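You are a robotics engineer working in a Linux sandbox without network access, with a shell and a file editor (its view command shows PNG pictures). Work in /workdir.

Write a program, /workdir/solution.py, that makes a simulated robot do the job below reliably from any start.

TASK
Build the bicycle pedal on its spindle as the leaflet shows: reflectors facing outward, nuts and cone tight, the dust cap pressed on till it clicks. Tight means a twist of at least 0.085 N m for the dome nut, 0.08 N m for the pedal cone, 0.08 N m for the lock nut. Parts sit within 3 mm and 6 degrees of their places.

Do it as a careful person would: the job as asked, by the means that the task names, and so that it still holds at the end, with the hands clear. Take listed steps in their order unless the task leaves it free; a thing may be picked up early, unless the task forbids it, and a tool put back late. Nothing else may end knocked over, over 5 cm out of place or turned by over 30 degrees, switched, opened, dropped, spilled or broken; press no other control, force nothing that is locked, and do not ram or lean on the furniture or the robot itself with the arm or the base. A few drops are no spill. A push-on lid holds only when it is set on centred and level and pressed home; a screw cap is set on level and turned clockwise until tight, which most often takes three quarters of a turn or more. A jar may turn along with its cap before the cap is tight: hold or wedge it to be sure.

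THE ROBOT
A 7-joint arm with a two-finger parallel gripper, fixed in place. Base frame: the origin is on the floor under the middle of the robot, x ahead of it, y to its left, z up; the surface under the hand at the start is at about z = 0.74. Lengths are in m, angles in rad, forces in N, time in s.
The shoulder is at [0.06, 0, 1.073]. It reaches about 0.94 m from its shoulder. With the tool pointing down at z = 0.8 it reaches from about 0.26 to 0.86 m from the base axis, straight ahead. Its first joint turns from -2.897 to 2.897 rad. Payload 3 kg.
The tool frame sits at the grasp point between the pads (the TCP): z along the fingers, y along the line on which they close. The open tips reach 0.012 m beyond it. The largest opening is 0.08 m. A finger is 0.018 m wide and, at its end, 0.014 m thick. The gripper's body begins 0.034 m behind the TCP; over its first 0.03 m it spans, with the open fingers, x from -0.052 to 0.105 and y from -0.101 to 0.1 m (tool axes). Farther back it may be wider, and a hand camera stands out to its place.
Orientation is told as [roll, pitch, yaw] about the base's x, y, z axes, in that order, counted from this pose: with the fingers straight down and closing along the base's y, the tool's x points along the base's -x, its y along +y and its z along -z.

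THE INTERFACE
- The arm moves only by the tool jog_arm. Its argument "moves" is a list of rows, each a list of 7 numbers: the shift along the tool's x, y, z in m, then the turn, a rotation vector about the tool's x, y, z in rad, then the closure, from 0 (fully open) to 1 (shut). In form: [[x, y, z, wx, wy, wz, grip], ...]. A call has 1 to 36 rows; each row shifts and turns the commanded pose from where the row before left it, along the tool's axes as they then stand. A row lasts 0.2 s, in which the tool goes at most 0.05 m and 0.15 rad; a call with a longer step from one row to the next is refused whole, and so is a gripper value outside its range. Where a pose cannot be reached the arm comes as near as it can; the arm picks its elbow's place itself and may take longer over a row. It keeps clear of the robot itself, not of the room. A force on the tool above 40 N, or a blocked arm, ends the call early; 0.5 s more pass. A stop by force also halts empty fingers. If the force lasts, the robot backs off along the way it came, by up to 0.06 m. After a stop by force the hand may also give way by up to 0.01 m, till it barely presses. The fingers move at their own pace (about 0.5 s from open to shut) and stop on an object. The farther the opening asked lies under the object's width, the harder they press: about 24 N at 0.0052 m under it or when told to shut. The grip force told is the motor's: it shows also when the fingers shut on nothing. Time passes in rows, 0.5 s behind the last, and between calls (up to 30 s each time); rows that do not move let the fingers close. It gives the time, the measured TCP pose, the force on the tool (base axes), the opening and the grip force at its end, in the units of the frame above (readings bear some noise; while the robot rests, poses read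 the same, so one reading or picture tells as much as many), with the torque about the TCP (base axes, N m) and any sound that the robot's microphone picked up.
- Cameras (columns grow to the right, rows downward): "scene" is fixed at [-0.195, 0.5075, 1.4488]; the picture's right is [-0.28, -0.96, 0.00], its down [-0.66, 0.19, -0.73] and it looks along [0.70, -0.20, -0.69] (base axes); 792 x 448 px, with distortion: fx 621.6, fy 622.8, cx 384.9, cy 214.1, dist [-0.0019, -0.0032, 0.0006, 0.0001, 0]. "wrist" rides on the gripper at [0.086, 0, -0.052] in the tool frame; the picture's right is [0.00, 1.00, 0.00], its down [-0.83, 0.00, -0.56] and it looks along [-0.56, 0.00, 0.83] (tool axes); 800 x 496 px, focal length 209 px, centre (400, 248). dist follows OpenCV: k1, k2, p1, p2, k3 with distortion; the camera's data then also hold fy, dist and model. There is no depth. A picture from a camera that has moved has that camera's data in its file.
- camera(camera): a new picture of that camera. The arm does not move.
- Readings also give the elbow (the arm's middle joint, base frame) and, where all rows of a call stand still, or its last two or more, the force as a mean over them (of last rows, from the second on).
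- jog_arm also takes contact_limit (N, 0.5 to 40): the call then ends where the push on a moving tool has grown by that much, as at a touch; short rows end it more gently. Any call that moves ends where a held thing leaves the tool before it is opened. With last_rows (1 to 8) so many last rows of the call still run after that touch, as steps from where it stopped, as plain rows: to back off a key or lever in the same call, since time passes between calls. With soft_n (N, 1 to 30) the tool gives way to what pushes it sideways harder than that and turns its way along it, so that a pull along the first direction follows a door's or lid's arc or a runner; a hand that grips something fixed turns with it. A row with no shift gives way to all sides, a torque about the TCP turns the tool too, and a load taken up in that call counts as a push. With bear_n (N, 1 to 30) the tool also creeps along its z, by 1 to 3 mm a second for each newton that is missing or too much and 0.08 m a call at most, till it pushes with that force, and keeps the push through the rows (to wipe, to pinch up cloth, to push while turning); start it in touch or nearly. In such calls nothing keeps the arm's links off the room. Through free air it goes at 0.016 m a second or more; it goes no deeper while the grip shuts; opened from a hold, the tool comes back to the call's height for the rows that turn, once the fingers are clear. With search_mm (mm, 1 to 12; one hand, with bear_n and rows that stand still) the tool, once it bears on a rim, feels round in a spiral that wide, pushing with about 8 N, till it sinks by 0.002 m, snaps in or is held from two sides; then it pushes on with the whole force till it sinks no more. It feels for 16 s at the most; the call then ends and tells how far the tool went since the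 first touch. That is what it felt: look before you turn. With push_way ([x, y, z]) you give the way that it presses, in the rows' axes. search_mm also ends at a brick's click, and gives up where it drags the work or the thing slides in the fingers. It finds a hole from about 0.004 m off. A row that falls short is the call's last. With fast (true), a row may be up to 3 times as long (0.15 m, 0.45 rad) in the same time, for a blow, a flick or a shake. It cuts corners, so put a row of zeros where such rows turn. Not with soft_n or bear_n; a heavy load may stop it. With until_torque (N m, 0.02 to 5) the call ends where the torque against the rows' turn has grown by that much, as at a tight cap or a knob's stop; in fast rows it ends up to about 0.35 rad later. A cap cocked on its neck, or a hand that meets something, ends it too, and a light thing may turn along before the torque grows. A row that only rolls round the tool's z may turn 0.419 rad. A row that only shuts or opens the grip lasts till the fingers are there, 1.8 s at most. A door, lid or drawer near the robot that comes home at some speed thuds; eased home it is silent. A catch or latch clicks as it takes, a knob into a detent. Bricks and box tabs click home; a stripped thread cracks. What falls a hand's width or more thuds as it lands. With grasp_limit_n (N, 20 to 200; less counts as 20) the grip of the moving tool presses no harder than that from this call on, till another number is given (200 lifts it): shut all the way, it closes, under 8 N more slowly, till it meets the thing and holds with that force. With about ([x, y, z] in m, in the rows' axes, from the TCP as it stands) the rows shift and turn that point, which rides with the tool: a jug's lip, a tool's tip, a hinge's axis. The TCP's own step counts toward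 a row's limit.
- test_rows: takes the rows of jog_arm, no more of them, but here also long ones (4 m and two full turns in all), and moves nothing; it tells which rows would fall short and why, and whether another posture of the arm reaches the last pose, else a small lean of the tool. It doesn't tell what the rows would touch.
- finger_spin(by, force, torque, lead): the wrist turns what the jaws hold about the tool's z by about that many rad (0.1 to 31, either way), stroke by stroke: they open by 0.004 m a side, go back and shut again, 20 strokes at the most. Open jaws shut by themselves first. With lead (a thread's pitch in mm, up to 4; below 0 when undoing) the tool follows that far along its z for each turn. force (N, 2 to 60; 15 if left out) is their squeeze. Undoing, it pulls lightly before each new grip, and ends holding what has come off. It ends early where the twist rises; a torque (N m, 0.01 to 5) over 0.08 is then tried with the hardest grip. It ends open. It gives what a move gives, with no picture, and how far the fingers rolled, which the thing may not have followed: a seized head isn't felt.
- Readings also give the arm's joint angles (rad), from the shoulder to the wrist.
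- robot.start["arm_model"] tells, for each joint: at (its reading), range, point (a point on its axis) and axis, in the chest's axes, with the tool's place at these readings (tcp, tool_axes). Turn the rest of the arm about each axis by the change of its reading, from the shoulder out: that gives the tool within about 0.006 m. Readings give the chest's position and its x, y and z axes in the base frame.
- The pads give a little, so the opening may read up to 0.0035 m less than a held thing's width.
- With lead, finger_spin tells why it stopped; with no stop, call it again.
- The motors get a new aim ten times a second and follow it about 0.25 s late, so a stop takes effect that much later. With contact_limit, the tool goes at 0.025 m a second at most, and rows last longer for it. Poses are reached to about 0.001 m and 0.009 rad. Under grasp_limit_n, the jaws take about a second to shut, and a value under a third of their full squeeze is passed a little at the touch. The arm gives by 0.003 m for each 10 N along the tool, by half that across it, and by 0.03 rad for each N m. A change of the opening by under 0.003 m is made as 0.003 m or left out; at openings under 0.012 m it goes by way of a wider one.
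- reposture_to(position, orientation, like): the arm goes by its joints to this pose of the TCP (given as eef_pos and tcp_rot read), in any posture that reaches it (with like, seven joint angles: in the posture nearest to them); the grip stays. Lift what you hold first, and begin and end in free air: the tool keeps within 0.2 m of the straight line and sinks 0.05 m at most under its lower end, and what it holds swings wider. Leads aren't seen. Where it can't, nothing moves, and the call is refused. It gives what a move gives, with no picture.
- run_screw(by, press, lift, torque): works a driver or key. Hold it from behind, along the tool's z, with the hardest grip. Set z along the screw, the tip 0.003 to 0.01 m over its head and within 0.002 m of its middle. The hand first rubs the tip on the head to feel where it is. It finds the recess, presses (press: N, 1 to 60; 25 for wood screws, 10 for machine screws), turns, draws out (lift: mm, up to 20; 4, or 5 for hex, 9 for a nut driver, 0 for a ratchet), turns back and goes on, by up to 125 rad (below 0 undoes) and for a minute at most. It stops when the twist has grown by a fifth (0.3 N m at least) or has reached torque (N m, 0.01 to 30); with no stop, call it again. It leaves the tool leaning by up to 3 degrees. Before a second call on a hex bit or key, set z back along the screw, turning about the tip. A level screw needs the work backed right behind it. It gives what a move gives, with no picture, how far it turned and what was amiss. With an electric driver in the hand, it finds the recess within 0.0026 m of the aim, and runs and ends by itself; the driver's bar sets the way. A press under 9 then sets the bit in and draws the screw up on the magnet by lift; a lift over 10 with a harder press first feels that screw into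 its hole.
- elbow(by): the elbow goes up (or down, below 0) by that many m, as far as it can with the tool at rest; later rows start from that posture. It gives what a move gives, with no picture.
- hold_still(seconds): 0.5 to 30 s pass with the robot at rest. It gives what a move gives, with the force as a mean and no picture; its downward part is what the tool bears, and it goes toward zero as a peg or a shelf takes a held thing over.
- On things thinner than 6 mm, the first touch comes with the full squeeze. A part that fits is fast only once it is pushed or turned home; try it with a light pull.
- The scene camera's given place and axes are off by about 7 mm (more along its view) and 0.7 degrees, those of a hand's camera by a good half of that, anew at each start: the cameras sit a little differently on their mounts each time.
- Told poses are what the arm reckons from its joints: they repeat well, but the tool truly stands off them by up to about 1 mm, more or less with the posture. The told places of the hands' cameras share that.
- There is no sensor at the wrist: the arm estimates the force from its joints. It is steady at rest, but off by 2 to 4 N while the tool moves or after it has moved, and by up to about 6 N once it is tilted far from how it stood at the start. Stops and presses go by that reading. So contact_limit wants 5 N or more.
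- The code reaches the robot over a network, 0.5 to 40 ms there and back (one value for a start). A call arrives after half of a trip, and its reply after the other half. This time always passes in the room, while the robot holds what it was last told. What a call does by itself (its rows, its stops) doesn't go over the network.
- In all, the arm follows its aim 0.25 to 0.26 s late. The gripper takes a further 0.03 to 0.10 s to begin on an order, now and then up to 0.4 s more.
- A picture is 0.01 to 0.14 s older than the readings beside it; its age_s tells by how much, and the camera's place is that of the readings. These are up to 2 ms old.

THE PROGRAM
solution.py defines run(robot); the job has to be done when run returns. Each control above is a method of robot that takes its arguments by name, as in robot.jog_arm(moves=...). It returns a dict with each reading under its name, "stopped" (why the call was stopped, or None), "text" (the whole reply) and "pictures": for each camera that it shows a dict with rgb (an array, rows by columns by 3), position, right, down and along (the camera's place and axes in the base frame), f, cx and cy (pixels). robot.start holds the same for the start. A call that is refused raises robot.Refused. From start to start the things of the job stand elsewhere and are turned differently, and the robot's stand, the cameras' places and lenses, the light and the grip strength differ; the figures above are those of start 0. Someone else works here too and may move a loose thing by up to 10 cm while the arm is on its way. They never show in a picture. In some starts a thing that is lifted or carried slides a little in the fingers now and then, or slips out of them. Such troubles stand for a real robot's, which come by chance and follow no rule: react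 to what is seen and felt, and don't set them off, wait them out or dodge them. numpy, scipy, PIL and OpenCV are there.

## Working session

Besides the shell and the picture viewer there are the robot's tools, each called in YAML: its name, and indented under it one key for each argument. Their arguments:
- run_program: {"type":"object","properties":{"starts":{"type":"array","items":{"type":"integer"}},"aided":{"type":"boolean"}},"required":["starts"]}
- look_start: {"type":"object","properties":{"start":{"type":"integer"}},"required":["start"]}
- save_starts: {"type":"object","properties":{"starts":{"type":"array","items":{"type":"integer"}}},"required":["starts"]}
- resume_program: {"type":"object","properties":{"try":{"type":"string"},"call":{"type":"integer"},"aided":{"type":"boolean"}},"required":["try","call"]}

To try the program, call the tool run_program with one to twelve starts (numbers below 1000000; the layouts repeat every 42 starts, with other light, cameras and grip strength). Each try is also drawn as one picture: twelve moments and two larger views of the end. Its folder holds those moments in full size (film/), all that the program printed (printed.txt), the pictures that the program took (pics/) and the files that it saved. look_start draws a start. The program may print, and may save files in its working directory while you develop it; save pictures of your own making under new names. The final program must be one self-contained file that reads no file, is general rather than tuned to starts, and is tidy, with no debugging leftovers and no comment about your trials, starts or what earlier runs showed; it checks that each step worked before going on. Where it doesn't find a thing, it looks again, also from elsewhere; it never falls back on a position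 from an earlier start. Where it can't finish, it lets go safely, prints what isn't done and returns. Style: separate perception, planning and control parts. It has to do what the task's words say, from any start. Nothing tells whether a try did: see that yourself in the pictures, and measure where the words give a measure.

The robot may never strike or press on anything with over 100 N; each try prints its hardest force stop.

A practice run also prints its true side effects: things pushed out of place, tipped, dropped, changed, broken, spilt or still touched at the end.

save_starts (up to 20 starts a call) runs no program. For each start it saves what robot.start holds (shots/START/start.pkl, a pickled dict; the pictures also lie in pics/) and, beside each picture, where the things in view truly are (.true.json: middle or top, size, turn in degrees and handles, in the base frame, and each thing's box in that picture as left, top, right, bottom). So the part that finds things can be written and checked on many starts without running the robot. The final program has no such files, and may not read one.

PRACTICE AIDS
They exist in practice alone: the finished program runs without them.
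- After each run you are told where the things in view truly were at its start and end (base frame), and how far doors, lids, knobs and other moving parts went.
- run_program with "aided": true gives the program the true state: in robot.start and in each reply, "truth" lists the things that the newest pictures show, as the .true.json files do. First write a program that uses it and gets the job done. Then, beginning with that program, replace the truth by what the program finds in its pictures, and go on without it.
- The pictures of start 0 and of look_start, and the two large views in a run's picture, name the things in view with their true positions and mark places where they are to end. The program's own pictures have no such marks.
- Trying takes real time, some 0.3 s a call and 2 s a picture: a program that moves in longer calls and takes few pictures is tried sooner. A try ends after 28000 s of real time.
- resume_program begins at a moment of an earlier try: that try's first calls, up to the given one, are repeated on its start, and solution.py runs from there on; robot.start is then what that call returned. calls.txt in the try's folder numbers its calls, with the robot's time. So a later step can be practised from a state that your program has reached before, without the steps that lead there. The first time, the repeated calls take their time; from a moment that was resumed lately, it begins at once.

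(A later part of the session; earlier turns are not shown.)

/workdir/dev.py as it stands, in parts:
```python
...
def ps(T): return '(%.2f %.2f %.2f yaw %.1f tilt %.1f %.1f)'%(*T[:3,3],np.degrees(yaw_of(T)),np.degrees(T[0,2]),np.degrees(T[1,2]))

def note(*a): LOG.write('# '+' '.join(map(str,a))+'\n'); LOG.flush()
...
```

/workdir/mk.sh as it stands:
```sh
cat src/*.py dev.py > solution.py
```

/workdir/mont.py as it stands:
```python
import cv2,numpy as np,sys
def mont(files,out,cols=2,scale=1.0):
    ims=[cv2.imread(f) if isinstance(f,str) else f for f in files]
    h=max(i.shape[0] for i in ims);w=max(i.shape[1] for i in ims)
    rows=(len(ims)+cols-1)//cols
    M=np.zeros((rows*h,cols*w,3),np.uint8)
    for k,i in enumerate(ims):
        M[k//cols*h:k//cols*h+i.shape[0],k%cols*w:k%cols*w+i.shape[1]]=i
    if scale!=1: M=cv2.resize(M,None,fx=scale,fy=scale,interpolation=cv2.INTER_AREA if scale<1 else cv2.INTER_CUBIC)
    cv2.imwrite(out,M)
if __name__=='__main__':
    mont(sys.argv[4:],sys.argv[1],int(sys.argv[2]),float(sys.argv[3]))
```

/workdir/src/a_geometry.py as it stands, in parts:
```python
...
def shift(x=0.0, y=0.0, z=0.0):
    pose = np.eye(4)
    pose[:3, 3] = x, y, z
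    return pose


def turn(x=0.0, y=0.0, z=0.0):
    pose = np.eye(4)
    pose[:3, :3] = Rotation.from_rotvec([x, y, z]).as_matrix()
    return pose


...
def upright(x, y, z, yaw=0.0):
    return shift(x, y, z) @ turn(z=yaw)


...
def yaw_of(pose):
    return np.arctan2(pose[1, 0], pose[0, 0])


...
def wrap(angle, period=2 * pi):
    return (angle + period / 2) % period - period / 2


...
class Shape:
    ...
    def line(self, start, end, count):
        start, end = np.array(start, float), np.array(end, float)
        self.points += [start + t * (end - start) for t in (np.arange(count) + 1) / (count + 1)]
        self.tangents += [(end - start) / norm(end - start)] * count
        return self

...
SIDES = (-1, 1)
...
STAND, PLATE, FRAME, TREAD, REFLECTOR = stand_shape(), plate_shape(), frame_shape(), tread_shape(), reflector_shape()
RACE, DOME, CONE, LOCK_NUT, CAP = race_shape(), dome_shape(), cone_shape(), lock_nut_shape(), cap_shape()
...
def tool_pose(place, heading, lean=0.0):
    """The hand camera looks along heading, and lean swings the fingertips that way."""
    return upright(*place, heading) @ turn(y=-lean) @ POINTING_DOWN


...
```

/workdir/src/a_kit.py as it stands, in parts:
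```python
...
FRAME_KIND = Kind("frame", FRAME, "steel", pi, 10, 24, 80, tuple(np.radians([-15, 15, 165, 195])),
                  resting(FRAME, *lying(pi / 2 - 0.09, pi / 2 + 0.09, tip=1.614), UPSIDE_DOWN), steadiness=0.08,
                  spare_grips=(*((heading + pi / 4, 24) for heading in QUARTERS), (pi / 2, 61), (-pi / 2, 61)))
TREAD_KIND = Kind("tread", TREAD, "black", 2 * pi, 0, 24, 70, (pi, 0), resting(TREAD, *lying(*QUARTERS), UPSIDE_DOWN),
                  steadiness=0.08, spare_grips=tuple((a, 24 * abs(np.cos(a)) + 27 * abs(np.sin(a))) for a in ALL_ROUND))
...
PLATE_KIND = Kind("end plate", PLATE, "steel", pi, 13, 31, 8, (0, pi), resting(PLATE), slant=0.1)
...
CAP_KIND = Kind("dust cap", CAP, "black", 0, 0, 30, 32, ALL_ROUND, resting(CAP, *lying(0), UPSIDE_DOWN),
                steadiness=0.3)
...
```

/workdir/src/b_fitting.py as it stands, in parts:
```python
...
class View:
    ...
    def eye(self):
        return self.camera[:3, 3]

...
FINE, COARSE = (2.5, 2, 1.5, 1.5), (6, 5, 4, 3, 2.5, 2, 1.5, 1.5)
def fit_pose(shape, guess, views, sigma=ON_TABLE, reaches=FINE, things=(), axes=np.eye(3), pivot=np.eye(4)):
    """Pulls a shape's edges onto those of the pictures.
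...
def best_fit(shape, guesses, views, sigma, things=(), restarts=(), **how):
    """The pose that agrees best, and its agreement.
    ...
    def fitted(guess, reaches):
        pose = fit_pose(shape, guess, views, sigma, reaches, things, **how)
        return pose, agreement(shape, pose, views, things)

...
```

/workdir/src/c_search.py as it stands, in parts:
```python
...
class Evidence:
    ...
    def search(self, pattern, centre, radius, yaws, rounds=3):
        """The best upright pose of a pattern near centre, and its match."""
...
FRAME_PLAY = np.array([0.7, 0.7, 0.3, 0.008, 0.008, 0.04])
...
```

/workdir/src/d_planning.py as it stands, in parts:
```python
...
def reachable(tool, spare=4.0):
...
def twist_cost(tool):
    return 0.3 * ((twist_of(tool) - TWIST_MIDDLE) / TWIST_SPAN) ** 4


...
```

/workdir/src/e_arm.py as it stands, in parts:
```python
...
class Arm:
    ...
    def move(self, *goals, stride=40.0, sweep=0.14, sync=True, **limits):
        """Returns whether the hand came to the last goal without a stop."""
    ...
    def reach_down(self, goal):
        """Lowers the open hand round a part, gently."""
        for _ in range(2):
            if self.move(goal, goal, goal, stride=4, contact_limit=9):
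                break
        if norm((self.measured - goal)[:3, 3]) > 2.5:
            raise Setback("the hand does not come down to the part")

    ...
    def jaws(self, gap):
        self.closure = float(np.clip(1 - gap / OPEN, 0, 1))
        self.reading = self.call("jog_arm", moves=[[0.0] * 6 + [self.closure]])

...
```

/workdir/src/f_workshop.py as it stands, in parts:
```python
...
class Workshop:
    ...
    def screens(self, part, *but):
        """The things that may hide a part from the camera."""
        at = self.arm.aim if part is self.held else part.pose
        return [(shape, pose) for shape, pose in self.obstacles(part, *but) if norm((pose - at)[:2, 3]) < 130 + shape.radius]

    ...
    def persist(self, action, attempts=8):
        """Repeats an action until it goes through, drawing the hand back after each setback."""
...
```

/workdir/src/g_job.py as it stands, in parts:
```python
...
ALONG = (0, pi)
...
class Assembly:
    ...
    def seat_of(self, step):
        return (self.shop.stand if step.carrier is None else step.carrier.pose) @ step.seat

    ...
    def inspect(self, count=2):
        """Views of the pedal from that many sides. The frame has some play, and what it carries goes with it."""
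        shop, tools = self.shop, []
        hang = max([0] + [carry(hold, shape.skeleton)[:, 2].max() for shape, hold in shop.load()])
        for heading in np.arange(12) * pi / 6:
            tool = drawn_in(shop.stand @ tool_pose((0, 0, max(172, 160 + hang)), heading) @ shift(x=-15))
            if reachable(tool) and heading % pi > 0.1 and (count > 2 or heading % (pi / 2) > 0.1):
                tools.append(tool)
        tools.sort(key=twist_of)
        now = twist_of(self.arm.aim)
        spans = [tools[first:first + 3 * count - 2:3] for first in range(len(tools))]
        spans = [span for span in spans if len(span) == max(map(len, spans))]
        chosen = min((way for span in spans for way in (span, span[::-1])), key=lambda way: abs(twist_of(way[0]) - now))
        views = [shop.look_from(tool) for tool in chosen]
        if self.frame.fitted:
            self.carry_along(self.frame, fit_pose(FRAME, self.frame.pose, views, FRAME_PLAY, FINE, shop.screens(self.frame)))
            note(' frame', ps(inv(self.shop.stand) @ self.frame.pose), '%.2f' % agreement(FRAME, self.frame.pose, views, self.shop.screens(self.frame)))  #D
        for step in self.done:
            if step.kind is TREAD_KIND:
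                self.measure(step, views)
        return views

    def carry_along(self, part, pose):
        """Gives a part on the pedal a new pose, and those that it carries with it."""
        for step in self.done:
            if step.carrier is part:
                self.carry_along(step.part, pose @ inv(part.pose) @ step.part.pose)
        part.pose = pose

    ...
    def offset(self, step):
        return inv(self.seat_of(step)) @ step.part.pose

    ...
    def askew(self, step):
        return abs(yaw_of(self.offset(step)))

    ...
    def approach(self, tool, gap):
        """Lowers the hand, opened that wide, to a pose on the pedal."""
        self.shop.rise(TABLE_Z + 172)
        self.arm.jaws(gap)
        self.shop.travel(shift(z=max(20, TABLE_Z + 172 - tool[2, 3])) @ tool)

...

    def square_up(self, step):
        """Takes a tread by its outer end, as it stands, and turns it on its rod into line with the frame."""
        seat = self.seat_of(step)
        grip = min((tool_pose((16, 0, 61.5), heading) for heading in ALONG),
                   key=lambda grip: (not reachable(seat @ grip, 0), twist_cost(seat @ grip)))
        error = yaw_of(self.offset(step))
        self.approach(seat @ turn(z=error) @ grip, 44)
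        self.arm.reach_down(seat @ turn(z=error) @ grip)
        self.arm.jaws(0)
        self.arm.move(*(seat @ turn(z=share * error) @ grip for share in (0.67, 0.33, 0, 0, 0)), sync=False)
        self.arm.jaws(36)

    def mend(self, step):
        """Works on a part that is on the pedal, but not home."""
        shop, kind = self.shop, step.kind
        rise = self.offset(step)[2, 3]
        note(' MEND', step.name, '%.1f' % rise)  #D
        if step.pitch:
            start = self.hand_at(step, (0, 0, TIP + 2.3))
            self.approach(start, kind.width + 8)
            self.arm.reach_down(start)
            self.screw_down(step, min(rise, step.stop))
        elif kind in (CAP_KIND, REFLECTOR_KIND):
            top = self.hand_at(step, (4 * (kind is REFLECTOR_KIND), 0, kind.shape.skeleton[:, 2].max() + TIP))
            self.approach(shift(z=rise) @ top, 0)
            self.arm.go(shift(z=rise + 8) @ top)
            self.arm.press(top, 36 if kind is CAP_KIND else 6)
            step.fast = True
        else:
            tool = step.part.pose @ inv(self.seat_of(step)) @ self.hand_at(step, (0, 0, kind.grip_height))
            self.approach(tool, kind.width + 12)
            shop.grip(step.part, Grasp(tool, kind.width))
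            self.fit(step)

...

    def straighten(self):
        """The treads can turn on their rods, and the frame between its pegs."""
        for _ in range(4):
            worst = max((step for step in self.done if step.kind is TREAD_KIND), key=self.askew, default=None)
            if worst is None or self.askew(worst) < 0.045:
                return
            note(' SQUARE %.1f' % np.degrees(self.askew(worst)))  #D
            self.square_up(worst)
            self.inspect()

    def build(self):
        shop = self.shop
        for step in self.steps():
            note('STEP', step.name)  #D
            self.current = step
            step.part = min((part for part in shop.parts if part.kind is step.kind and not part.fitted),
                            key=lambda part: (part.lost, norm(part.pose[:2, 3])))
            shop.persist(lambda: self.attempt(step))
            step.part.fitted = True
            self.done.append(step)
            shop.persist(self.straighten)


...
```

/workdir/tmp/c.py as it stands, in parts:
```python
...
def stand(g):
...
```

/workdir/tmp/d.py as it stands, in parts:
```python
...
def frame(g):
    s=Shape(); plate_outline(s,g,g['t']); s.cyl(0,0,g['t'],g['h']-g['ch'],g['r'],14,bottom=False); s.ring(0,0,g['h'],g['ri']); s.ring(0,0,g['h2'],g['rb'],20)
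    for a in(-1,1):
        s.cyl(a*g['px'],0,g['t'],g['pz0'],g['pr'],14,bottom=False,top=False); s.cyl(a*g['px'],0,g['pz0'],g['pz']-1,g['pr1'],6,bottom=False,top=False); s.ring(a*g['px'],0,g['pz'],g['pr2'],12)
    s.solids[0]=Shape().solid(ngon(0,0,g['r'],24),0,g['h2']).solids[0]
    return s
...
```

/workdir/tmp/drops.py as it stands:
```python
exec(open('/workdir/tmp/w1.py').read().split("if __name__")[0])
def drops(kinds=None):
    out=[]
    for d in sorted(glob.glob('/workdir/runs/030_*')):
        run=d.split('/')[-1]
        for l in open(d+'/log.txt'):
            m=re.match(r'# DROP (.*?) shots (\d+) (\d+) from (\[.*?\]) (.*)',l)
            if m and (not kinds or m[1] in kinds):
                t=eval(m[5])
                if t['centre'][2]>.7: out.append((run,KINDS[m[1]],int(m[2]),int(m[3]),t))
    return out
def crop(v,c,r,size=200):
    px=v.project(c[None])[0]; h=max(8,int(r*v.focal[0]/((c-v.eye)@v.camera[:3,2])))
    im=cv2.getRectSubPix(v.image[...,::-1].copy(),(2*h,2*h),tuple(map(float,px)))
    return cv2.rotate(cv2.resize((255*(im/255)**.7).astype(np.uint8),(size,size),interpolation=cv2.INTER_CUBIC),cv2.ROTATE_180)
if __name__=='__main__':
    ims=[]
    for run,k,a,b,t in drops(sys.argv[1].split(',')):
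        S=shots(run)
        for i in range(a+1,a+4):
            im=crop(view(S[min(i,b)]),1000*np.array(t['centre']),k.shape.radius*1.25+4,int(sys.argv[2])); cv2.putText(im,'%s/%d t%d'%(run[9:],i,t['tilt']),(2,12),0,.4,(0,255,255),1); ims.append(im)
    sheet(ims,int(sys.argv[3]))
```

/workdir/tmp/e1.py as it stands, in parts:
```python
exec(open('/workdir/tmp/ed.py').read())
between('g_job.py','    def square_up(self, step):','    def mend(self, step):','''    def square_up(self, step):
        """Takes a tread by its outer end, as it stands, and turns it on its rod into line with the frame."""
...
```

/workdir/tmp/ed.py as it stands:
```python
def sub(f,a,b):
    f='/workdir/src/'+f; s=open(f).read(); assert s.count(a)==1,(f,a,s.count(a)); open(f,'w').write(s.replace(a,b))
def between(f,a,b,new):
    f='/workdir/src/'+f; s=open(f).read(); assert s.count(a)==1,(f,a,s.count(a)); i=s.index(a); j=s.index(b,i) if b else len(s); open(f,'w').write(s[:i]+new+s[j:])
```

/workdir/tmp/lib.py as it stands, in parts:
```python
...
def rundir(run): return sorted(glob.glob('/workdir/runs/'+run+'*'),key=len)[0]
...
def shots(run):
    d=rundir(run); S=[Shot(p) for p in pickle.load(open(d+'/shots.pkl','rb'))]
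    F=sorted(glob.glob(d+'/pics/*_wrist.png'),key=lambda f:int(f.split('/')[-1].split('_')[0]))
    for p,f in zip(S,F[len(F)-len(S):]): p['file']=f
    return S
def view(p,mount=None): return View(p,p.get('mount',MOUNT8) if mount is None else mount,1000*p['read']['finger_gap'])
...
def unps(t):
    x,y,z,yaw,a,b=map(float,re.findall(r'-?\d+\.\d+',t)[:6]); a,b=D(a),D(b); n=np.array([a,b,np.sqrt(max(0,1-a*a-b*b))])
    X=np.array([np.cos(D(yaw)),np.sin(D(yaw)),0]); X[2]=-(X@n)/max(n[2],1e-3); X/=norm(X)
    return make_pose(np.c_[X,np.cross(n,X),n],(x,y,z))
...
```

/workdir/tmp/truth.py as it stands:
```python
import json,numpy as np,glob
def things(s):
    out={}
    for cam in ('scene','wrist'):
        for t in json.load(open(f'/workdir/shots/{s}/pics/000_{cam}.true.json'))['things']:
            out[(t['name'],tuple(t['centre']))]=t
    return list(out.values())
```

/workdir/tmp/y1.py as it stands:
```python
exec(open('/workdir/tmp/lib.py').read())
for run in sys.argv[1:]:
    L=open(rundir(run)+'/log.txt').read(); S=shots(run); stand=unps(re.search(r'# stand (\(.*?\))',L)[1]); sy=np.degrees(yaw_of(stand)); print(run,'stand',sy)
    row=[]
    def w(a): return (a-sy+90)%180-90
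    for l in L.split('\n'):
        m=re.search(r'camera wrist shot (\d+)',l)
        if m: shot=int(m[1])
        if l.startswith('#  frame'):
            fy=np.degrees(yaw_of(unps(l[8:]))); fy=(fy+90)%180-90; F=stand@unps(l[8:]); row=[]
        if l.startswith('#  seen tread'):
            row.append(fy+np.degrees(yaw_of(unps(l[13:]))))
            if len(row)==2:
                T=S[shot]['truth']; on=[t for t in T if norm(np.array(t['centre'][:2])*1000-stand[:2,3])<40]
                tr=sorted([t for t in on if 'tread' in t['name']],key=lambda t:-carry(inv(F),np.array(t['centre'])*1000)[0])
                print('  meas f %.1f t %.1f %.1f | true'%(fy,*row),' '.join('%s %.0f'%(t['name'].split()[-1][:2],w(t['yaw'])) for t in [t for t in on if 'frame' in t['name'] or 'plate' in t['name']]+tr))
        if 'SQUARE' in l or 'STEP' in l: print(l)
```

```bash
cd /workdir; python3 tmp/y1.py 032_start23 032_start16 032_start10 | awk '/STEP|SQUARE|stand/||1' | cut -c1-110 | grep -A40 -E "stand|STEP dome" | grep -v "^--" | head -120; grep -n -B8 -A3 "SETBACK" runs/032_start23/log.txt | cut -c1-230 | head -70
```

```text
032_start23 stand 135.0
# STEP lower ball race
# STEP frame
# STEP tread
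#  SQUARE 3.2
# STEP tread
  meas f 0.3 t 0.7 -1.4 | true fr 0 tr 1 tr -1
# STEP reflector
  meas f 0.5 t 3.1 -1.1 | true fr 1 tr 3 tr -1
#  SQUARE 2.6
  meas f 0.4 t 1.0 -1.0 | true fr 0 tr 1 tr -1
# STEP reflector
  meas f 0.3 t 0.7 -0.9 | true fr 0 tr 1 tr -1
# STEP end plate
  meas f 0.2 t 0.7 0.9 | true fr 0 pl 0 tr 0 tr -1
# STEP dome nut
  meas f -0.4 t 0.5 -5.0 | true fr -1 pl -1 tr 0 tr -6
#  SQUARE 4.6
  meas f 0.1 t 2.5 -0.3 | true fr 1 pl 1 tr 2 tr -2
# STEP dome nut
  meas f -1.2 t -0.1 -3.0 | true fr -1 pl -2 tr 0 tr -4
# STEP upper ball race
  meas f -0.9 t 0.1 -3.8 | true fr -1 pl -2 tr 0 tr -4
#  SQUARE 2.9
  meas f -0.6 t 2.5 1.3 | true fr 2 pl 1 tr 2 tr -1
#  SQUARE 3.1
  meas f -1.9 t -0.5 -4.9 | true fr -2 pl -3 tr -1 tr -5
#  SQUARE 3.0
  meas f -1.7 t 1.2 0.5 | true fr 1 pl 0 tr 1 tr -2
#  SQUARE 2.9
  meas f -1.6 t -1.3 -4.7 | true fr -2 pl -3 tr -2 tr -5
# STEP cone
  meas f -0.9 t -1.4 -4.0 | true fr -2 pl -3 tr -2 tr -5
#  SQUARE 3.1
  meas f -0.6 t 1.9 0.1 | true fr 2 pl 1 tr 2 tr -1
# STEP lock nut
  meas f 1.2 t 2.2 -1.3 | true fr 2 pl 1 tr 2 tr -1
# STEP dust cap
  meas f 1.8 t 1.9 -1.4 | true fr 1 pl 1 tr 2 tr -2
#  SQUARE 3.2
#  SQUARE 3.2
#  SQUARE 3.2
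#  SQUARE 3.2
#  SQUARE 3.2
#  SQUARE 3.2
#  SQUARE 3.2
  meas f 2.9 t 3.6 -4.7 | true fr 2 pl 2 tr 3 tr -5
#  SQUARE 7.6
  meas f 3.1 t 2.4 -4.4 | true fr 1 pl 1 tr 2 tr -5
#  SQUARE 7.5
#  SQUARE 7.5
032_start16 stand 135.0
# STEP lower ball race
# STEP frame
# STEP tread
# STEP tread
  meas f -0.9 t -1.0 1.5 | true fr -1 tr -1 tr 2
# STEP reflector
  meas f -1.1 t -1.1 1.5 | true fr -1 tr -1 tr 1
#  SQUARE 2.6
  meas f -1.0 t -1.2 -1.0 | true fr -1 tr -1 tr -1
# STEP reflector
  meas f -0.8 t -1.1 -1.4 | true fr -1 tr -1 tr -2
# STEP end plate
  meas f -1.3 t -1.0 -1.7 | true fr -1 pl -1 tr -1 tr -2
# STEP dome nut
  meas f -2.3 t -0.8 0.6 | true fr -2 pl -2 tr -1 tr -5
#  SQUARE 2.9
  meas f -0.7 t -0.7 -4.1 | true fr -2 pl -2 tr -1 tr -5
#  SQUARE 3.4
  meas f 1.7 t 2.5 -0.2 | true fr 1 pl 1 tr 2 tr -1
# STEP dome nut
  meas f 1.0 t 1.4 -2.2 | true fr 0 pl 0 tr 1 tr -3
#  SQUARE 3.2
  meas f 2.6 t 3.0 2.0 | true fr 2 pl 1 tr 3 tr -1
# STEP upper ball race
  meas f 3.2 t 3.1 -1.0 | true fr 2 pl 1 tr 3 tr -1
#  SQUARE 4.2
  meas f 2.8 t 2.9 -0.1 | true fr 2 pl 2 tr 3 tr 0
#  SQUARE 2.9
  meas f 2.8 t 3.0 0.1 | true fr 2 pl 2 tr 3 tr 0
#  SQUARE 2.7
  meas f 3.3 t 3.0 1.0 | true fr 2 pl 2 tr 3 tr 0
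# STEP cone
  meas f 3.9 t 2.7 0.8 | true fr 2 pl 2 tr 3 tr 0
#  SQUARE 3.1
  meas f 2.3 t 2.9 3.2 | true fr 2 pl 2 tr 3 tr 3
# STEP lock nut
  meas f 2.3 t 2.9 3.8 | true fr 2 pl 2 tr 3 tr 3
# STEP dust cap
  meas f 2.9 t 2.0 1.5 | true fr 1 pl 1 tr 2 tr 2
032_start10 stand 89.9
# STEP lower ball race
# STEP frame
# STEP tread
# STEP tread
  meas f -0.2 t -1.5 0.7 | true fr 0 tr -2 tr 1
# STEP reflector
  meas f 0.0 t -0.7 0.8 | true fr 0 tr -1 tr 1
# STEP reflector
  meas f 0.1 t -1.1 0.9 | true fr 0 tr -1 tr 1
# STEP end plate
  meas f 0.6 t -1.5 0.7 | true fr 0 pl 0 tr -1 tr 1
# STEP dome nut
  meas f 1.4 t 2.9 -0.1 | true fr 1 pl 1 tr 3 tr 0
# STEP dome nut
  meas f 2.4 t 3.1 0.4 | true fr 1 pl 1 tr 3 tr 0
# STEP upper ball race
  meas f 2.2 t 4.0 -0.1 | true fr 1 pl 1 tr 3 tr 0
# STEP cone
  meas f 1.6 t 2.8 0.3 | true fr 1 pl 1 tr 3 tr 0
# STEP lock nut
  meas f 0.6 t 2.9 -1.1 | true fr 1 pl 1 tr 3 tr 0
# STEP dust cap
  meas f 1.6 t 3.7 0.2 | true fr 1 pl 2 tr 4 tr 1
908-#  seen tread (-0.21 0.21 0.59 yaw -3.2 tilt -0.1 -0.0) 0.83
909-#   edges 0.55 0.55 [0.96 0.93]
910-#  seen dust cap (-0.00 -0.13 0.50 yaw -0.0 tilt 0.0 -0.1) 0.77
911-#  SQUARE 3.2
912-617 r2373 jog_arm {'moves': 2} t1484 [304.  497.4 912.1] [-0.001, 0.002, -0.256] F[0.0, 0.1, 1.7] M[-0.01, 0.11, -0.03] g37.0/0 q0.04
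913-618 r2374 jog_arm {'moves': 1} t1485 [304.  497.5 912.2] [-0.001, 0.002, -0.256] F[0.0, 0.1, 1.6] M[-0.01, 0.1, -0.03] g44.1/0 q0.04
914-619 r2377 jog_arm {'moves': 22} t1490 [320.3 470.2 911.6] [0.002, 0.001, 2.339] F[-0.3, -0.2, 1.4] M[-0.05, 0.02, -0.01] g44.1/0 q0.23
915-620 r2382 jog_arm {'moves': 20, 'contact_limit': 9} t1494 [321.3 470.9 844.6] [0.0, -0.005, 2.339] F[-0.1, -0.1, 5.7] M[0.11, 0.25, 0.13] g44.1/0 q0.21
916:# SETBACK the hand does not come down to the part [321. 470. 842.]
917-621 r2385 jog_arm {'moves': 6} t1496 [320.6 470.2 910. ] [0.002, 0.0, 2.337] F[0.4, -0.2, 2.0] M[0.04, -0.1, -0.06] g44.1/0 q0.25
918-#  SQUARE 3.2
919-622 r2385 jog_arm {'moves': 2} t1497 [320.8 470.2 911.9] [0.002, 0.002, 2.337] F[1.1, 0.0, 1.0] M[0.08, -0.01, -0.04] g44.1/0 q0.25
920-623 r2386 jog_arm {'moves': 1} t1498 [320.7 470.2 911.8] [0.002, 0.002, 2.339] F[1.0, 0.1, 0.9] M[0.07, -0.02, -0.04] g44.1/0 q0.25
921-624 r2387 jog_arm {'moves': 4} t1499 [320.8 470.2 911.8] [0.002, 0.002, 2.339] F[1.0, -0.1, 1.0] M[0.08, -0.01, -0.04] g44.1/0 q0.25
922-625 r2391 jog_arm {'moves': 20, 'contact_limit': 9} t1504 [320.8 470.6 844.6] [-0.002, -0.005, 2.339] F[-0.1, 1.2, 6.5] M[-0.09, 0.27, 0.09] g44.1/0 q0.18
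923:# SETBACK the hand does not come down to the part [321. 470. 842.]
924-626 r2395 jog_arm {'moves': 6} t1506 [320.2 470.  910.2] [0.002, 0.0, 2.339] F[-0.8, 0.5, 1.3] M[-0.07, 0.14, 0.15] g44.1/0 q0.21
925-#  SQUARE 3.2
926-627 r2395 jog_arm {'moves': 2} t1506 [320.7 470.  911.9] [0.002, 0.0, 2.337] F[0.1, 0.2, 1.3] M[-0.07, 0.13, 0.06] g44.1/0 q0.21
927-628 r2396 jog_arm {'moves': 1} t1507 [320.6 470.  911.8] [0.002, 0.002, 2.339] F[0.1, 0.2, 1.3] M[-0.07, 0.13, 0.05] g44.1/0 q0.21
928-629 r2396 jog_arm {'moves': 4} t1508 [320.6 470.  911.8] [0.002, 0.002, 2.339] F[0.3, 0.3, 1.2] M[-0.09, 0.15, 0.05] g44.1/0 q0.21
929-630 r2400 jog_arm {'moves': 20, 'contact_limit': 9} t1513 [321.5 470.1 844.3] [-0.002, -0.005, 2.339] F[1.0, 0.7, 5.7] M[-0.05, 0.28, 0.13] g44.1/0 q0.20
930-631 r2405 jog_arm {'moves': 1} t1514 [321.  470.  844.4] [-0.005, -0.005, 2.337] F[-1.0, -0.4, 7.1] M[0.07, 0.09, 0.23] g23.4/33 q0.20
931-632 r2414 jog_arm {'moves': 5} t1516 [321.4 470.3 844.5] [-0.006, -0.002, 2.353] F[-2.4, -1.4, 6.6] M[-0.11, -0.13, -0.94] g23.6/33 q0.20
932-633 r2422 jog_arm {'moves': 1} t1517 [317.6 467.2 844.6] [-0.005, 0.002, 2.349] F[-9.4, -9.5, 7.0] M[0.04, 0.02, -0.03] g33.4/0 q0.20
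933-634 r2428 jog_arm {'moves': 9} t1518 [316.8 465.7 845.3] [0.008, 0.01, 2.351] F[1.5, 2.0, -2.2] M[0.05, -0.14, -0.02] g35.9/1 q0.20 {'stops so far': '1, the hardest at 40 N', 'stopped in row 2': 'the force on the tool passed i
934:# SETBACK the arm was stopped: stopped in row 2: the force on the tool passed its limit at 40 N (the readings are from after the stop); the commanded pose is now the measured one [317. 465. 845.]
935-635 r2433 jog_arm {'moves': 6} t1519 [315.6 464.9 846.2] [0.013, 0.026, 2.341] F[3.3, 4.9, -3.9] M[0.09, 0.03, -0.16] g36.1/1 q0.20 {'stops so far': '2, the hardest at 46 N', 'stopped in row 3': 'the force on the tool passed i
936-636 r2439 jog_arm {'moves': 6} t1520 [314.8 464.8 846.5] [0.014, 0.033, 2.33] F[1.6, 5.2, -4.6] M[0.19, 0.04, -0.06] g35.9/2 q0.20 {'stops so far': '3, the hardest at 46 N', 'stopped in row 3': 'the force on the tool passed it
937-#  SQUARE 3.2
938-637 r2446 jog_arm {'moves': 6} t1521 [314.  464.3 846.6] [0.016, 0.035, 2.318] F[1.4, 5.1, -4.3] M[0.28, -0.15, -0.03] g36.3/2 q0.20 {'stops so far': '4, the hardest at 50 N', 'stopped in row 3': 'the force on the tool passed 
939:# SETBACK the arm was stopped: stopped in row 3: the force on the tool passed its limit at 50 N (the readings are from after the stop); the commanded pose is now the measured one [314. 464. 847.]
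940-638 r2452 jog_arm {'moves': 6} t1522 [313.6 463.9 846.8] [0.019, 0.04, 2.307] F[2.4, 6.5, -3.5] M[0.11, -0.1, -0.06] g36.3/2 q0.20 {'stops so far': '5, the hardest at 53 N', 'stopped in row 3': 'the force on the tool passed it
941-639 r2458 jog_arm {'moves': 6} t1523 [313.5 463.8 847.1] [0.035, 0.044, 2.307] F[5.0, 2.6, 4.7] M[0.48, 0.32, 0.14] g36.7/3 q0.21 {'stops so far': '6, the hardest at 58 N', 'stopped in row 3': 'the force on the tool passed its
942-#  SQUARE 3.2
943-640 r2462 jog_arm {'moves': 6} t1524 [312.8 462.3 847.1] [0.053, 0.04, 2.307] F[4.2, 5.2, -4.3] M[-0.08, 0.26, 0.13] g36.7/4 q0.22 {'stops so far': '7, the hardest at 58 N', 'stopped in row 3': 'the force on the tool passed it
944:# SETBACK the arm was stopped: stopped in row 3: the force on the tool passed its limit at 40 N (the readings are from after the stop); the commanded pose is now the measured one [313. 462. 847.]
945-641 r2467 jog_arm {'moves': 6} t1525 [312.8 461.3 849.4] [0.073, 0.049, 2.307] F[3.8, 2.7, 2.7] M[-0.1, 0.15, 0.09] g39.5/2 q0.23 {'stops so far': '8, the hardest at 58 N', 'stopped in row 3': 'the force on the tool passed its
946-642 r2473 jog_arm {'moves': 6} t1526 [311.2 459.8 909.4] [0.072, 0.049, 2.305] F[0.7, 0.6, 1.1] M[-0.12, 0.13, -0.05] g35.7/0 q0.26 {'stops so far': '8, the hardest at 58 N'}
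947-643 r2474 jog_arm {'moves': 2} t1527 [312.6 461.5 909.9] [0.073, 0.049, 2.306] F[0.1, -0.4, 1.6] M[-0.03, 0.03, -0.01] g35.7/0 q0.26 {'stops so far': '8, the hardest at 58 N'}
948-#  SQUARE 3.2
949-644 r2474 jog_arm {'moves': 2} t1528 [312.8 461.5 911.9] [0.072, 0.049, 2.306] F[-0.1, -0.3, 0.6] M[0.0, 0.08, -0.04] g35.7/0 q0.26 {'stops so far': '8, the hardest at 58 N'}
950-645 r2475 jog_arm {'moves': 1} t1529 [312.8 461.5 911.9] [0.072, 0.049, 2.306] F[-0.1, -0.2, 0.6] M[-0.02, 0.07, -0.03] g43.7/0 q0.26 {'stops so far': '8, the hardest at 58 N'}
951-646 r2475 jog_arm {'moves': 4} t1530 [320.8 470.2 912. ] [0.001, 0.002, 2.329] F[1.2, -0.3, 0.9] M[-0.08, 0.21, 0.11] g43.7/0 q0.26 {'stops so far': '8, the hardest at 58 N'}
952-647 r2479 jog_arm {'moves': 20, 'contact_limit': 9} t1535 [320.7 470.6 844.6] [-0.002, -0.004, 2.33] F[-1.4, 0.5, 6.1] M[0.03, 0.01, 0.13] g43.7/0 q0.24 {'stops so far': '8, the hardest at 58 N'}
953:# SETBACK the hand does not come down to the part [321. 470. 842.]
954-648 r2481 jog_arm {'moves': 6} t1537 [320.3 469.9 909.8] [0.002, 0.002, 2.328] F[-0.2, 0.2, 1.4] M[-0.08, 0.06, 0.07] g43.7/0 q0.28 {'stops so far': '8, the hardest at 58 N'}
955-#  SQUARE 3.2
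956-649 r2482 jog_arm {'moves': 2} t1538 [320.2 470.  911.9] [0.002, 0.002, 2.328] F[0.4, 0.0, 0.6] M[0.0, 0.14, 0.01] g43.7/0 q0.28 {'stops so far': '8, the hardest at 58 N'}
--
986-#  seen tread (-0.78 -0.55 0.15 yaw -0.7 tilt -0.1 -0.1) 0.87
987-#   edges 0.57 0.51 [1. 1.]
988-#  seen tread (0.06 -0.17 -0.21 yaw -7.5 tilt -0.0 -0.0) 0.79
989-#  SQUARE 7.5
990-671 r2551 jog_arm {'moves': 2} t1588 [303.2 504.7 911.7] [-0.002, 0.0, 0.26] F[1.0, 0.8, 2.4] M[-0.07, 0.24, 0.04] g35.7/0 q0.09 {'stops so far': '8, the hardest at 58 N'}
991-672 r2551 jog_arm {'moves': 1} t1589 [303.2 504.7 911.7] [-0.002, 0.0, 0.26] F[0.9, 0.7, 2.5] M[-0.06, 0.24, 0.04] g43.9/0 q0.09 {'stops so far': '8, the hardest at 58 N'}
992-673 r2553 jog_arm {'moves': 18} t1593 [321.4 469.6 912.3] [0.0, 0.0, 2.278] F[-0.3, 0.6, 1.6] M[0.05, -0.02, 0.06] g43.9/0 q0.29 {'stops so far': '8, the hardest at 58 N'}
993-674 r2556 jog_arm {'moves': 20, 'contact_limit': 9} t1598 [321.3 470.5 844.4] [-0.003, -0.007, 2.277] F[-0.7, -0.2, 7.4] M[0.15, 0.09, -0.02] g43.9/0 q0.23 {'stops so far': '8, the hardest at 58 N'}
994:# SETBACK the hand does not come down to the part [321. 470. 842.]
995-675 r2558 jog_arm {'moves': 6} t1599 [320.8 469.8 909.8] [0.0, 0.0, 2.276] F[0.5, 0.1, 1.8] M[0.07, 0.18, 0.15] g43.9/0 q0.26 {'stops so far': '8, the hardest at 58 N'}
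996-#  SQUARE 7.5
997-676 r2558 jog_arm {'moves': 2} t1600 [321.  469.8 911.9] [0.0, 0.0, 2.278] F[1.1, 1.8, 0.8] M[-0.12, 0.17, 0.14] g43.9/0 q0.27 {'stops so far': '8, the hardest at 58 N'}
998-677 r2559 jog_arm {'moves': 1} t1601 [320.9 469.8 911.8] [0.0, 0.0, 2.278] F[1.1, 1.8, 0.7] M[-0.11, 0.18, 0.14] g43.9/0 q0.27 {'stops so far': '8, the hardest at 58 N'}
999-678 r2559 jog_arm {'moves': 4} t1602 [320.9 469.8 911.8] [0.0, 0.0, 2.278] F[1.0, 1.8, 0.7] M[-0.11, 0.16, 0.13] g43.9/0 q0.27 {'stops so far': '8, the hardest at 58 N'}
1000-679 r2563 jog_arm {'moves': 20, 'contact_limit': 9} t1607 [321.5 470.8 844.2] [-0.004, -0.007, 2.279] F[-0.2, 0.9, 7.0] M[0.14, 0.23, 0.17] g43.9/0 q0.24 {'stops so far': '8, the hardest at 58 N'}
1001:# SETBACK the hand does not come down to the part [321. 470. 842.]
1002-680 r2565 jog_arm {'moves': 6} t1609 [320.8 469.3 909.3] [0.0, 0.0, 2.278] F[0.4, 0.7, 1.4] M[-0.13, 0.06, -0.07] g43.9/0 q0.28 {'stops so far': '8, the hardest at 58 N'}
1003-681 r2566 jog_arm {'moves': 12} t1612 [ 320.9  470.1 1064.7] [0.0, 0.0, 2.276] F[0.0, 0.0, 1.1] M[-0.2, 0.04, 0.02] g43.9/0 q0.31 {'stops so far': '8, the hardest at 58 N'}
```

```bash
cd /workdir && cat > tmp/y3.py <<'EOF'
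exec(open('/workdir/tmp/lib.py').read())
for run in sys.argv[1:]:
    L=open(rundir(run)+'/log.txt').read(); S=shots(run); stand=unps(re.search(r'# stand (\(.*?\))',L)[1]); sy=np.degrees(yaw_of(stand))
    def w(a): return (a-sy+90)%180-90
    cams=[]; plate=None; out=[]; extra=[]
    for l in L.split('\n'):
        m=re.search(r'camera wrist shot (\d+)',l)
        if m: cams.append(int(m[1]))
        if 'STEP dome' in l and plate is None: plate=stand@shift(z=109.5); extra=[(DOME,stand@shift(s*28,0,113.6)) for s in SIDES]
        if 'STEP cone' in l: extra.append((CONE,stand@shift(z=123)))
        if 'STEP dust' in l: extra.append((CAP,stand@shift(z=114)))
        if l.startswith('#  frame') and plate is not None:
            fy=w(np.degrees(yaw_of(stand@unps(l[8:]))))
            views=[view(S[i]) for i in cams[-2:]]
            scr=[(STAND,stand),(FRAME,stand@shift(z=38.5))]+extra
            p1=fit_pose(PLATE,plate,views,FRAME_PLAY,FINE,scr)
            p2,sc=best_fit(PLATE,[stand@upright(0,0,109.5,a) for a in (-.04,0,.04)],views,FRAME_PLAY,scr)
            plate=p1
            T=[t for t in S[cams[-1]]['truth'] if norm(np.array(t['centre'][:2])*1000-stand[:2,3])<40]
            tr={t['name'].split()[-1]:w(t['yaw']) for t in T}
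            out.append('f%.1f p%.1f b%.1f|%.0f,%.0f'%(fy,w(np.degrees(yaw_of(p1))),w(np.degrees(yaw_of(p2))),tr.get('frame',99),tr.get('plate',99)))
    print(run,'  '.join(out))
EOF
python3 tmp/y3.py 032_start23 032_start16 032_start10 031_start2 031_start27
```

```text
032_start23 f-0.4 p-1.4 b-1.4|-1,-1  f0.1 p0.9 b0.9|1,1  f-1.2 p-1.6 b-1.6|-1,-2  f-0.9 p-1.8 b-1.7|-1,-2  f-0.6 p1.0 b1.1|2,1  f-1.9 p-2.6 b-2.6|-2,-3  f-1.7 p0.1 b0.1|1,0  f-1.6 p-2.6 b-2.6|-2,-3  f-0.9 p-2.6 b-2.6|-2,-3  f-0.6 p1.0 b1.1|2,1  f1.2 p1.0 b1.0|2,1  f1.8 p0.6 b0.6|1,1  f2.9 p2.3 b2.3|2,2  f3.1 p1.3 b1.3|1,1
032_start16 f-2.3 p-1.4 b-1.4|-2,-2  f-0.7 p-1.9 b-2.0|-2,-2  f1.7 p1.3 b1.4|1,1  f1.0 p0.1 b0.1|0,0  f2.6 p1.7 b1.7|2,1  f3.2 p1.6 b1.6|2,1  f2.8 p1.9 b1.9|2,2  f2.8 p2.0 b2.0|2,2  f3.3 p2.0 b2.0|2,2  f3.9 p2.0 b2.0|2,2  f2.3 p1.8 b1.8|2,2  f2.3 p1.8 b1.8|2,2  f2.9 p0.8 b0.8|1,1
032_start10 f1.4 p1.1 b1.1|1,1  f2.4 p1.2 b1.2|1,1  f2.2 p1.1 b1.1|1,1  f1.6 p1.1 b1.1|1,1  f0.6 p1.1 b1.1|1,1  f1.6 p1.8 b1.8|1,2
031_start2 f-1.3 p0.2 b0.2|0,0  f-0.4 p-0.7 b-0.7|-1,-1  f-0.2 p1.6 b1.6|1,2  f0.3 p0.1 b0.1|0,0  f-0.1 p1.6 b1.6|1,2  f0.4 p1.5 b1.5|1,2  f0.5 p2.4 b2.5|2,2  f2.4 p2.5 b2.5|2,2  f1.1 p1.7 b1.7|1,2  f1.1 p1.7 b1.7|1,2  f2.3 p2.4 b2.4|2,2  f2.1 p2.4 b2.4|2,2  f0.3 p0.0 b0.0|0,0  f0.7 p0.7 b0.7|0,1  f0.7 p0.8 b0.8|0,1  f1.9 p2.2 b2.2|2,2
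031_start27 f-1.5 p0.9 b0.9|0,1  f-1.2 p-1.5 b-1.5|-2,-2  f-1.3 p-1.4 b-1.4|-2,-2  f-1.5 p-1.6 b-1.6|-2,-2  f-1.7 p-1.7 b-1.7|-2,-2  f-1.7 p-1.6 b-1.6|-2,-2  f-1.4 p-1.6 b-1.6|-2,-2  f-2.2 p-1.4 b-1.3|-2,-2  f-1.8 p-1.8 b-1.8|-2,-2  f-1.6 p-1.2 b-1.2|-1,-1  f-1.8 p-1.4 b-1.4|-1,-1  f-0.1 p1.7 b1.7|2,2  f-1.1 p-0.9 b-0.9|-1,-1  f0.5 p2.0 b2.0|2,2  f-2.3 p-1.2 b-1.7|-2,-2  f-1.1 p-1.6 b-1.6|-2,-2  f-1.5 p-1.8 b-1.8|-2,-2  f-1.8 p-1.8 b-1.8|-2,-2  f1.5 p1.3 b1.3|1,1  f-1.4 p-1.3 b-1.3|-1,-1  f-1.5 p-1.4 b-1.4|-1,-1  f-2.1 p-1.7 b-1.7|-2,-2  f-1.2 p-1.1 b-1.2|-1,-1  f1.6 p2.1 b2.0|2,2  f-1.4 p-1.2 b-1.3|-1,-1  f-1.5 p-0.1 b0.0|-1,0  f-1.7 p-1.2 b-1.3|-1,-1  f-1.4 p-1.3 b-1.3|-2,-1  f-1.1 p-1.8 b-2.0|-2,-2  f-1.4 p-1.6 b-1.7|-2,-2
```

```bash
cd /workdir && cat > tmp/e2.py <<'EOF'
exec(open('/workdir/tmp/ed.py').read())
between('g_job.py','        if self.frame.fitted:\n','        for step in self.done:\n            if step.kind is TREAD_KIND:\n                self.measure','''        for top in [step for step in self.done if step.kind in (FRAME_KIND, PLATE_KIND)][-1:]:
            over = top.seat if top.carrier else np.eye(4)
            pose = fit_pose(top.kind.shape, self.frame.pose @ over, views, FRAME_PLAY, FINE, shop.screens(top.part))
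            self.carry_along(self.frame, pose @ inv(over))
            note(' frame', ps(inv(self.shop.stand) @ self.frame.pose))  #D
''')
between('g_job.py','    def square_up(self, step):','    def mend(self, step):','''    def square_up(self, step):
        """Takes a tread by its outer end and turns it into line. The frame goes along first, as far as its pegs let it."""
        pose, error = step.part.pose, yaw_of(self.offset(step))
        play = wrap(yaw_of(self.frame.pose) - yaw_of(self.shop.stand), pi) + np.sign(error) * 0.04
        goal = self.frame.pose @ turn(z=-play) @ step.seat
        grip = min((tool_pose((16, 0, 61.5), heading) for heading in ALONG),
                   key=lambda grip: (not reachable(goal @ grip, 0), twist_cost(goal @ grip)))
        start = self.seat_of(step) @ turn(z=error) @ grip
        self.approach(start, 44)
        self.arm.reach_down(start)
        self.arm.jaws(0)
        self.arm.move(goal @ grip, goal @ grip, sweep=0.03, sync=False)
        self.arm.jaws(36)

''')
sub('g_job.py','        pose, error = step.part.pose, yaw_of','        error = yaw_of')
between('g_job.py','    def straighten(self):','    def build(self):','''    def straighten(self, tolerance):
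        """The treads can turn on their rods while the other parts are fitted."""
        for _ in range(4):
            worst = max((step for step in self.done if step.kind is TREAD_KIND), key=self.askew, default=None)
            if worst is None or self.askew(worst) < tolerance:
                return
            note(' SQUARE %.1f' % np.degrees(self.askew(worst)))  #D
            self.square_up(worst)
            self.inspect()

''')
sub('g_job.py','''            self.current = step
''','''            self.current = step
            shop.persist(partial(self.straighten, 0.04 if step.kind is CAP_KIND else 0.15))
''')
sub('g_job.py','''            self.done.append(step)
            shop.persist(self.straighten)
''','''            self.done.append(step)
''')
EOF
python3 tmp/e2.py; sh mk.sh; for f in runs/029_*/log.txt runs/031_*/log.txt runs/032_*/log.txt runs/028_*/log.txt; do grep -H -B6 "SETBACK the part has left" $f | grep -E "took|left the tool|SETBACK|STEP" | cut -c1-210; done; grep -c "took" runs/029_*/log.txt runs/03[12]_*/log.txt | tr '\n' ' '
```

```text
runs/029_start7/log.txt-#  took tread gap 25.9 lean -0 twist 158 hold (0.42 0.73 -60.29 yaw -91.6 tilt -0.2 0.1)
runs/029_start7/log.txt-34 r149 jog_arm {'moves': 16} t74 [ 54.  608.6 860.6] [0.002, 0.002, 2.623] F[1.4, 1.1, 0.0] M[-0.08, 0.11, 0.05] g0.0/23 q0.28 {'heard': 'thud', 'stopped in row 16': 'the held thing lef
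runs/029_start7/log.txt:# SETBACK the part has left the fingers [ 54. 609. 861.]
runs/029_start9/log.txt-146 r416 jog_arm {'moves': 5} t285 [225.7 633.8 884.2] [0.0, 0.007, 2.365] F[-1.8, -0.4, -0.9] M[-0.06, -0.23, -0.2] g23.0/0 q0.18 {'stopped in row 2': 'the held thing left the tool; the
runs/029_start9/log.txt:# SETBACK the part has left the fingers [226. 634. 885.]
runs/031_start11/log.txt-#  took dome nut gap 12.5 lean 10 twist -69 hold (-6.20 0.09 -13.47 yaw 15.0 tilt 10.2 0.1)
runs/031_start11/log.txt-59 r206 jog_arm {'moves': 25} t107 [289.  626.  927.5] [-0.004, -0.178, 0.756] F[-1.0, -0.3, 0.1] M[0.14, -0.26, -0.27] g0.0/21 q0.03 {'heard': 'thud', 'stopped in row 12': 'the held th
runs/031_start11/log.txt:# SETBACK the part has left the fingers [289. 626. 928.]
runs/031_start11/log.txt-#  took tread gap 22.4 lean -0 twist -105 hold (0.64 0.09 -70.29 yaw 1.0 tilt -0.4 -0.2)
runs/031_start11/log.txt-179 r357 jog_arm {'moves': 28} t276 [207.2 691.9 991.8] [-0.004, 0.002, -0.353] F[-0.4, 0.5, 0.3] M[-0.21, -0.06, -0.24] g0.0/21 q-0.27 {'heard': 'thud', 'stopped in row 5': 'the held t
runs/031_start11/log.txt:# SETBACK the part has left the fingers [207. 692. 992.]
runs/031_start36/log.txt-#  took reflector gap 16.1 lean -10 twist -14 hold (8.39 -0.35 -50.49 yaw 179.6 tilt -9.4 0.3)
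runs/031_start36/log.txt-239 r498 jog_arm {'moves': 3} t416 [501.2 418.7 826.1] [0.002, 0.18, 0.527] F[-0.5, 0.0, -0.2] M[-0.01, 0.0, -0.11] g0.0/18 q-0.33 {'stopped in row 3': 'the held thing left the tool; th
runs/031_start36/log.txt:# SETBACK the part has left the fingers [501. 419. 827.]
runs/032_start10/log.txt-#  took tread gap 23.0 lean 0 twist 19 hold (0.31 -0.28 -59.88 yaw 177.7 tilt -0.2 0.1)
runs/032_start10/log.txt-33 r77 jog_arm {'moves': 3} t67 [612.7 278.1 824.9] [0.002, 0.0, 0.794] F[1.3, -0.2, 0.2] M[-0.01, 0.06, 0.08] g0.0/25 q-0.02 {'stopped in row 3': 'the held thing left the tool; the com
runs/032_start10/log.txt:# SETBACK the part has left the fingers [613. 278. 825.]
runs/029_start0/log.txt:16 runs/029_start1/log.txt:10 runs/029_start12/log.txt:14 runs/029_start27/log.txt:9 runs/029_start3/log.txt:6 runs/029_start4/log.txt:15 runs/029_start5/log.txt:15 runs/029_start6/log.txt:14 runs/029_start7/log.txt:11 runs/029_start9/log.txt:14 runs/031_start10/log.txt:16 runs/031_start11/log.txt:7 runs/031_start16/log.txt:16 runs/031_start2/log.txt:16 runs/031_start23/log.txt:15 runs/031_start27/log.txt:17 runs/031_start36/log.txt:8 runs/031_start37/log.txt:10 runs/031_start5/log.txt:18 runs/031_start8/log.txt:13 runs/032_start10/log.txt:17 runs/032_start16/log.txt:16 runs/032_start23/log.txt:15 grep: runs/028_*/log.txt: No such file or directory
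```

```bash
cd /workdir
cat > tmp/d1.py <<'EOF'
exec(open('/workdir/tmp/drops.py').read().split("if __name__")[0])
for i,(run,k,a,b,t) in enumerate(drops()):
    print(i,run[4:],k.name,a,b,np.round(1000*np.array(t['centre'])).astype(int),'tilt',t['tilt'],'yaw',t['yaw'],t.get('foot_top_z'))
print(t)
EOF
python3 tmp/d1.py
```

```text
Traceback (most recent call last):
  File "/workdir/tmp/d1.py", line 1, in <module>
    exec(open('/workdir/tmp/drops.py').read().split("if __name__")[0])
    ~~~~^^^^^^^^^^^^^^^^^^^^^^^^^^^^^^^^^^^^^^^^^^^^^^^^^^^^^^^^^^^^^^
  File "<string>", line 1
    exec(open('/workdir/tmp/w1.py').read().split("
                                                 ^
SyntaxError: unterminated string literal (detected at line 1)
```

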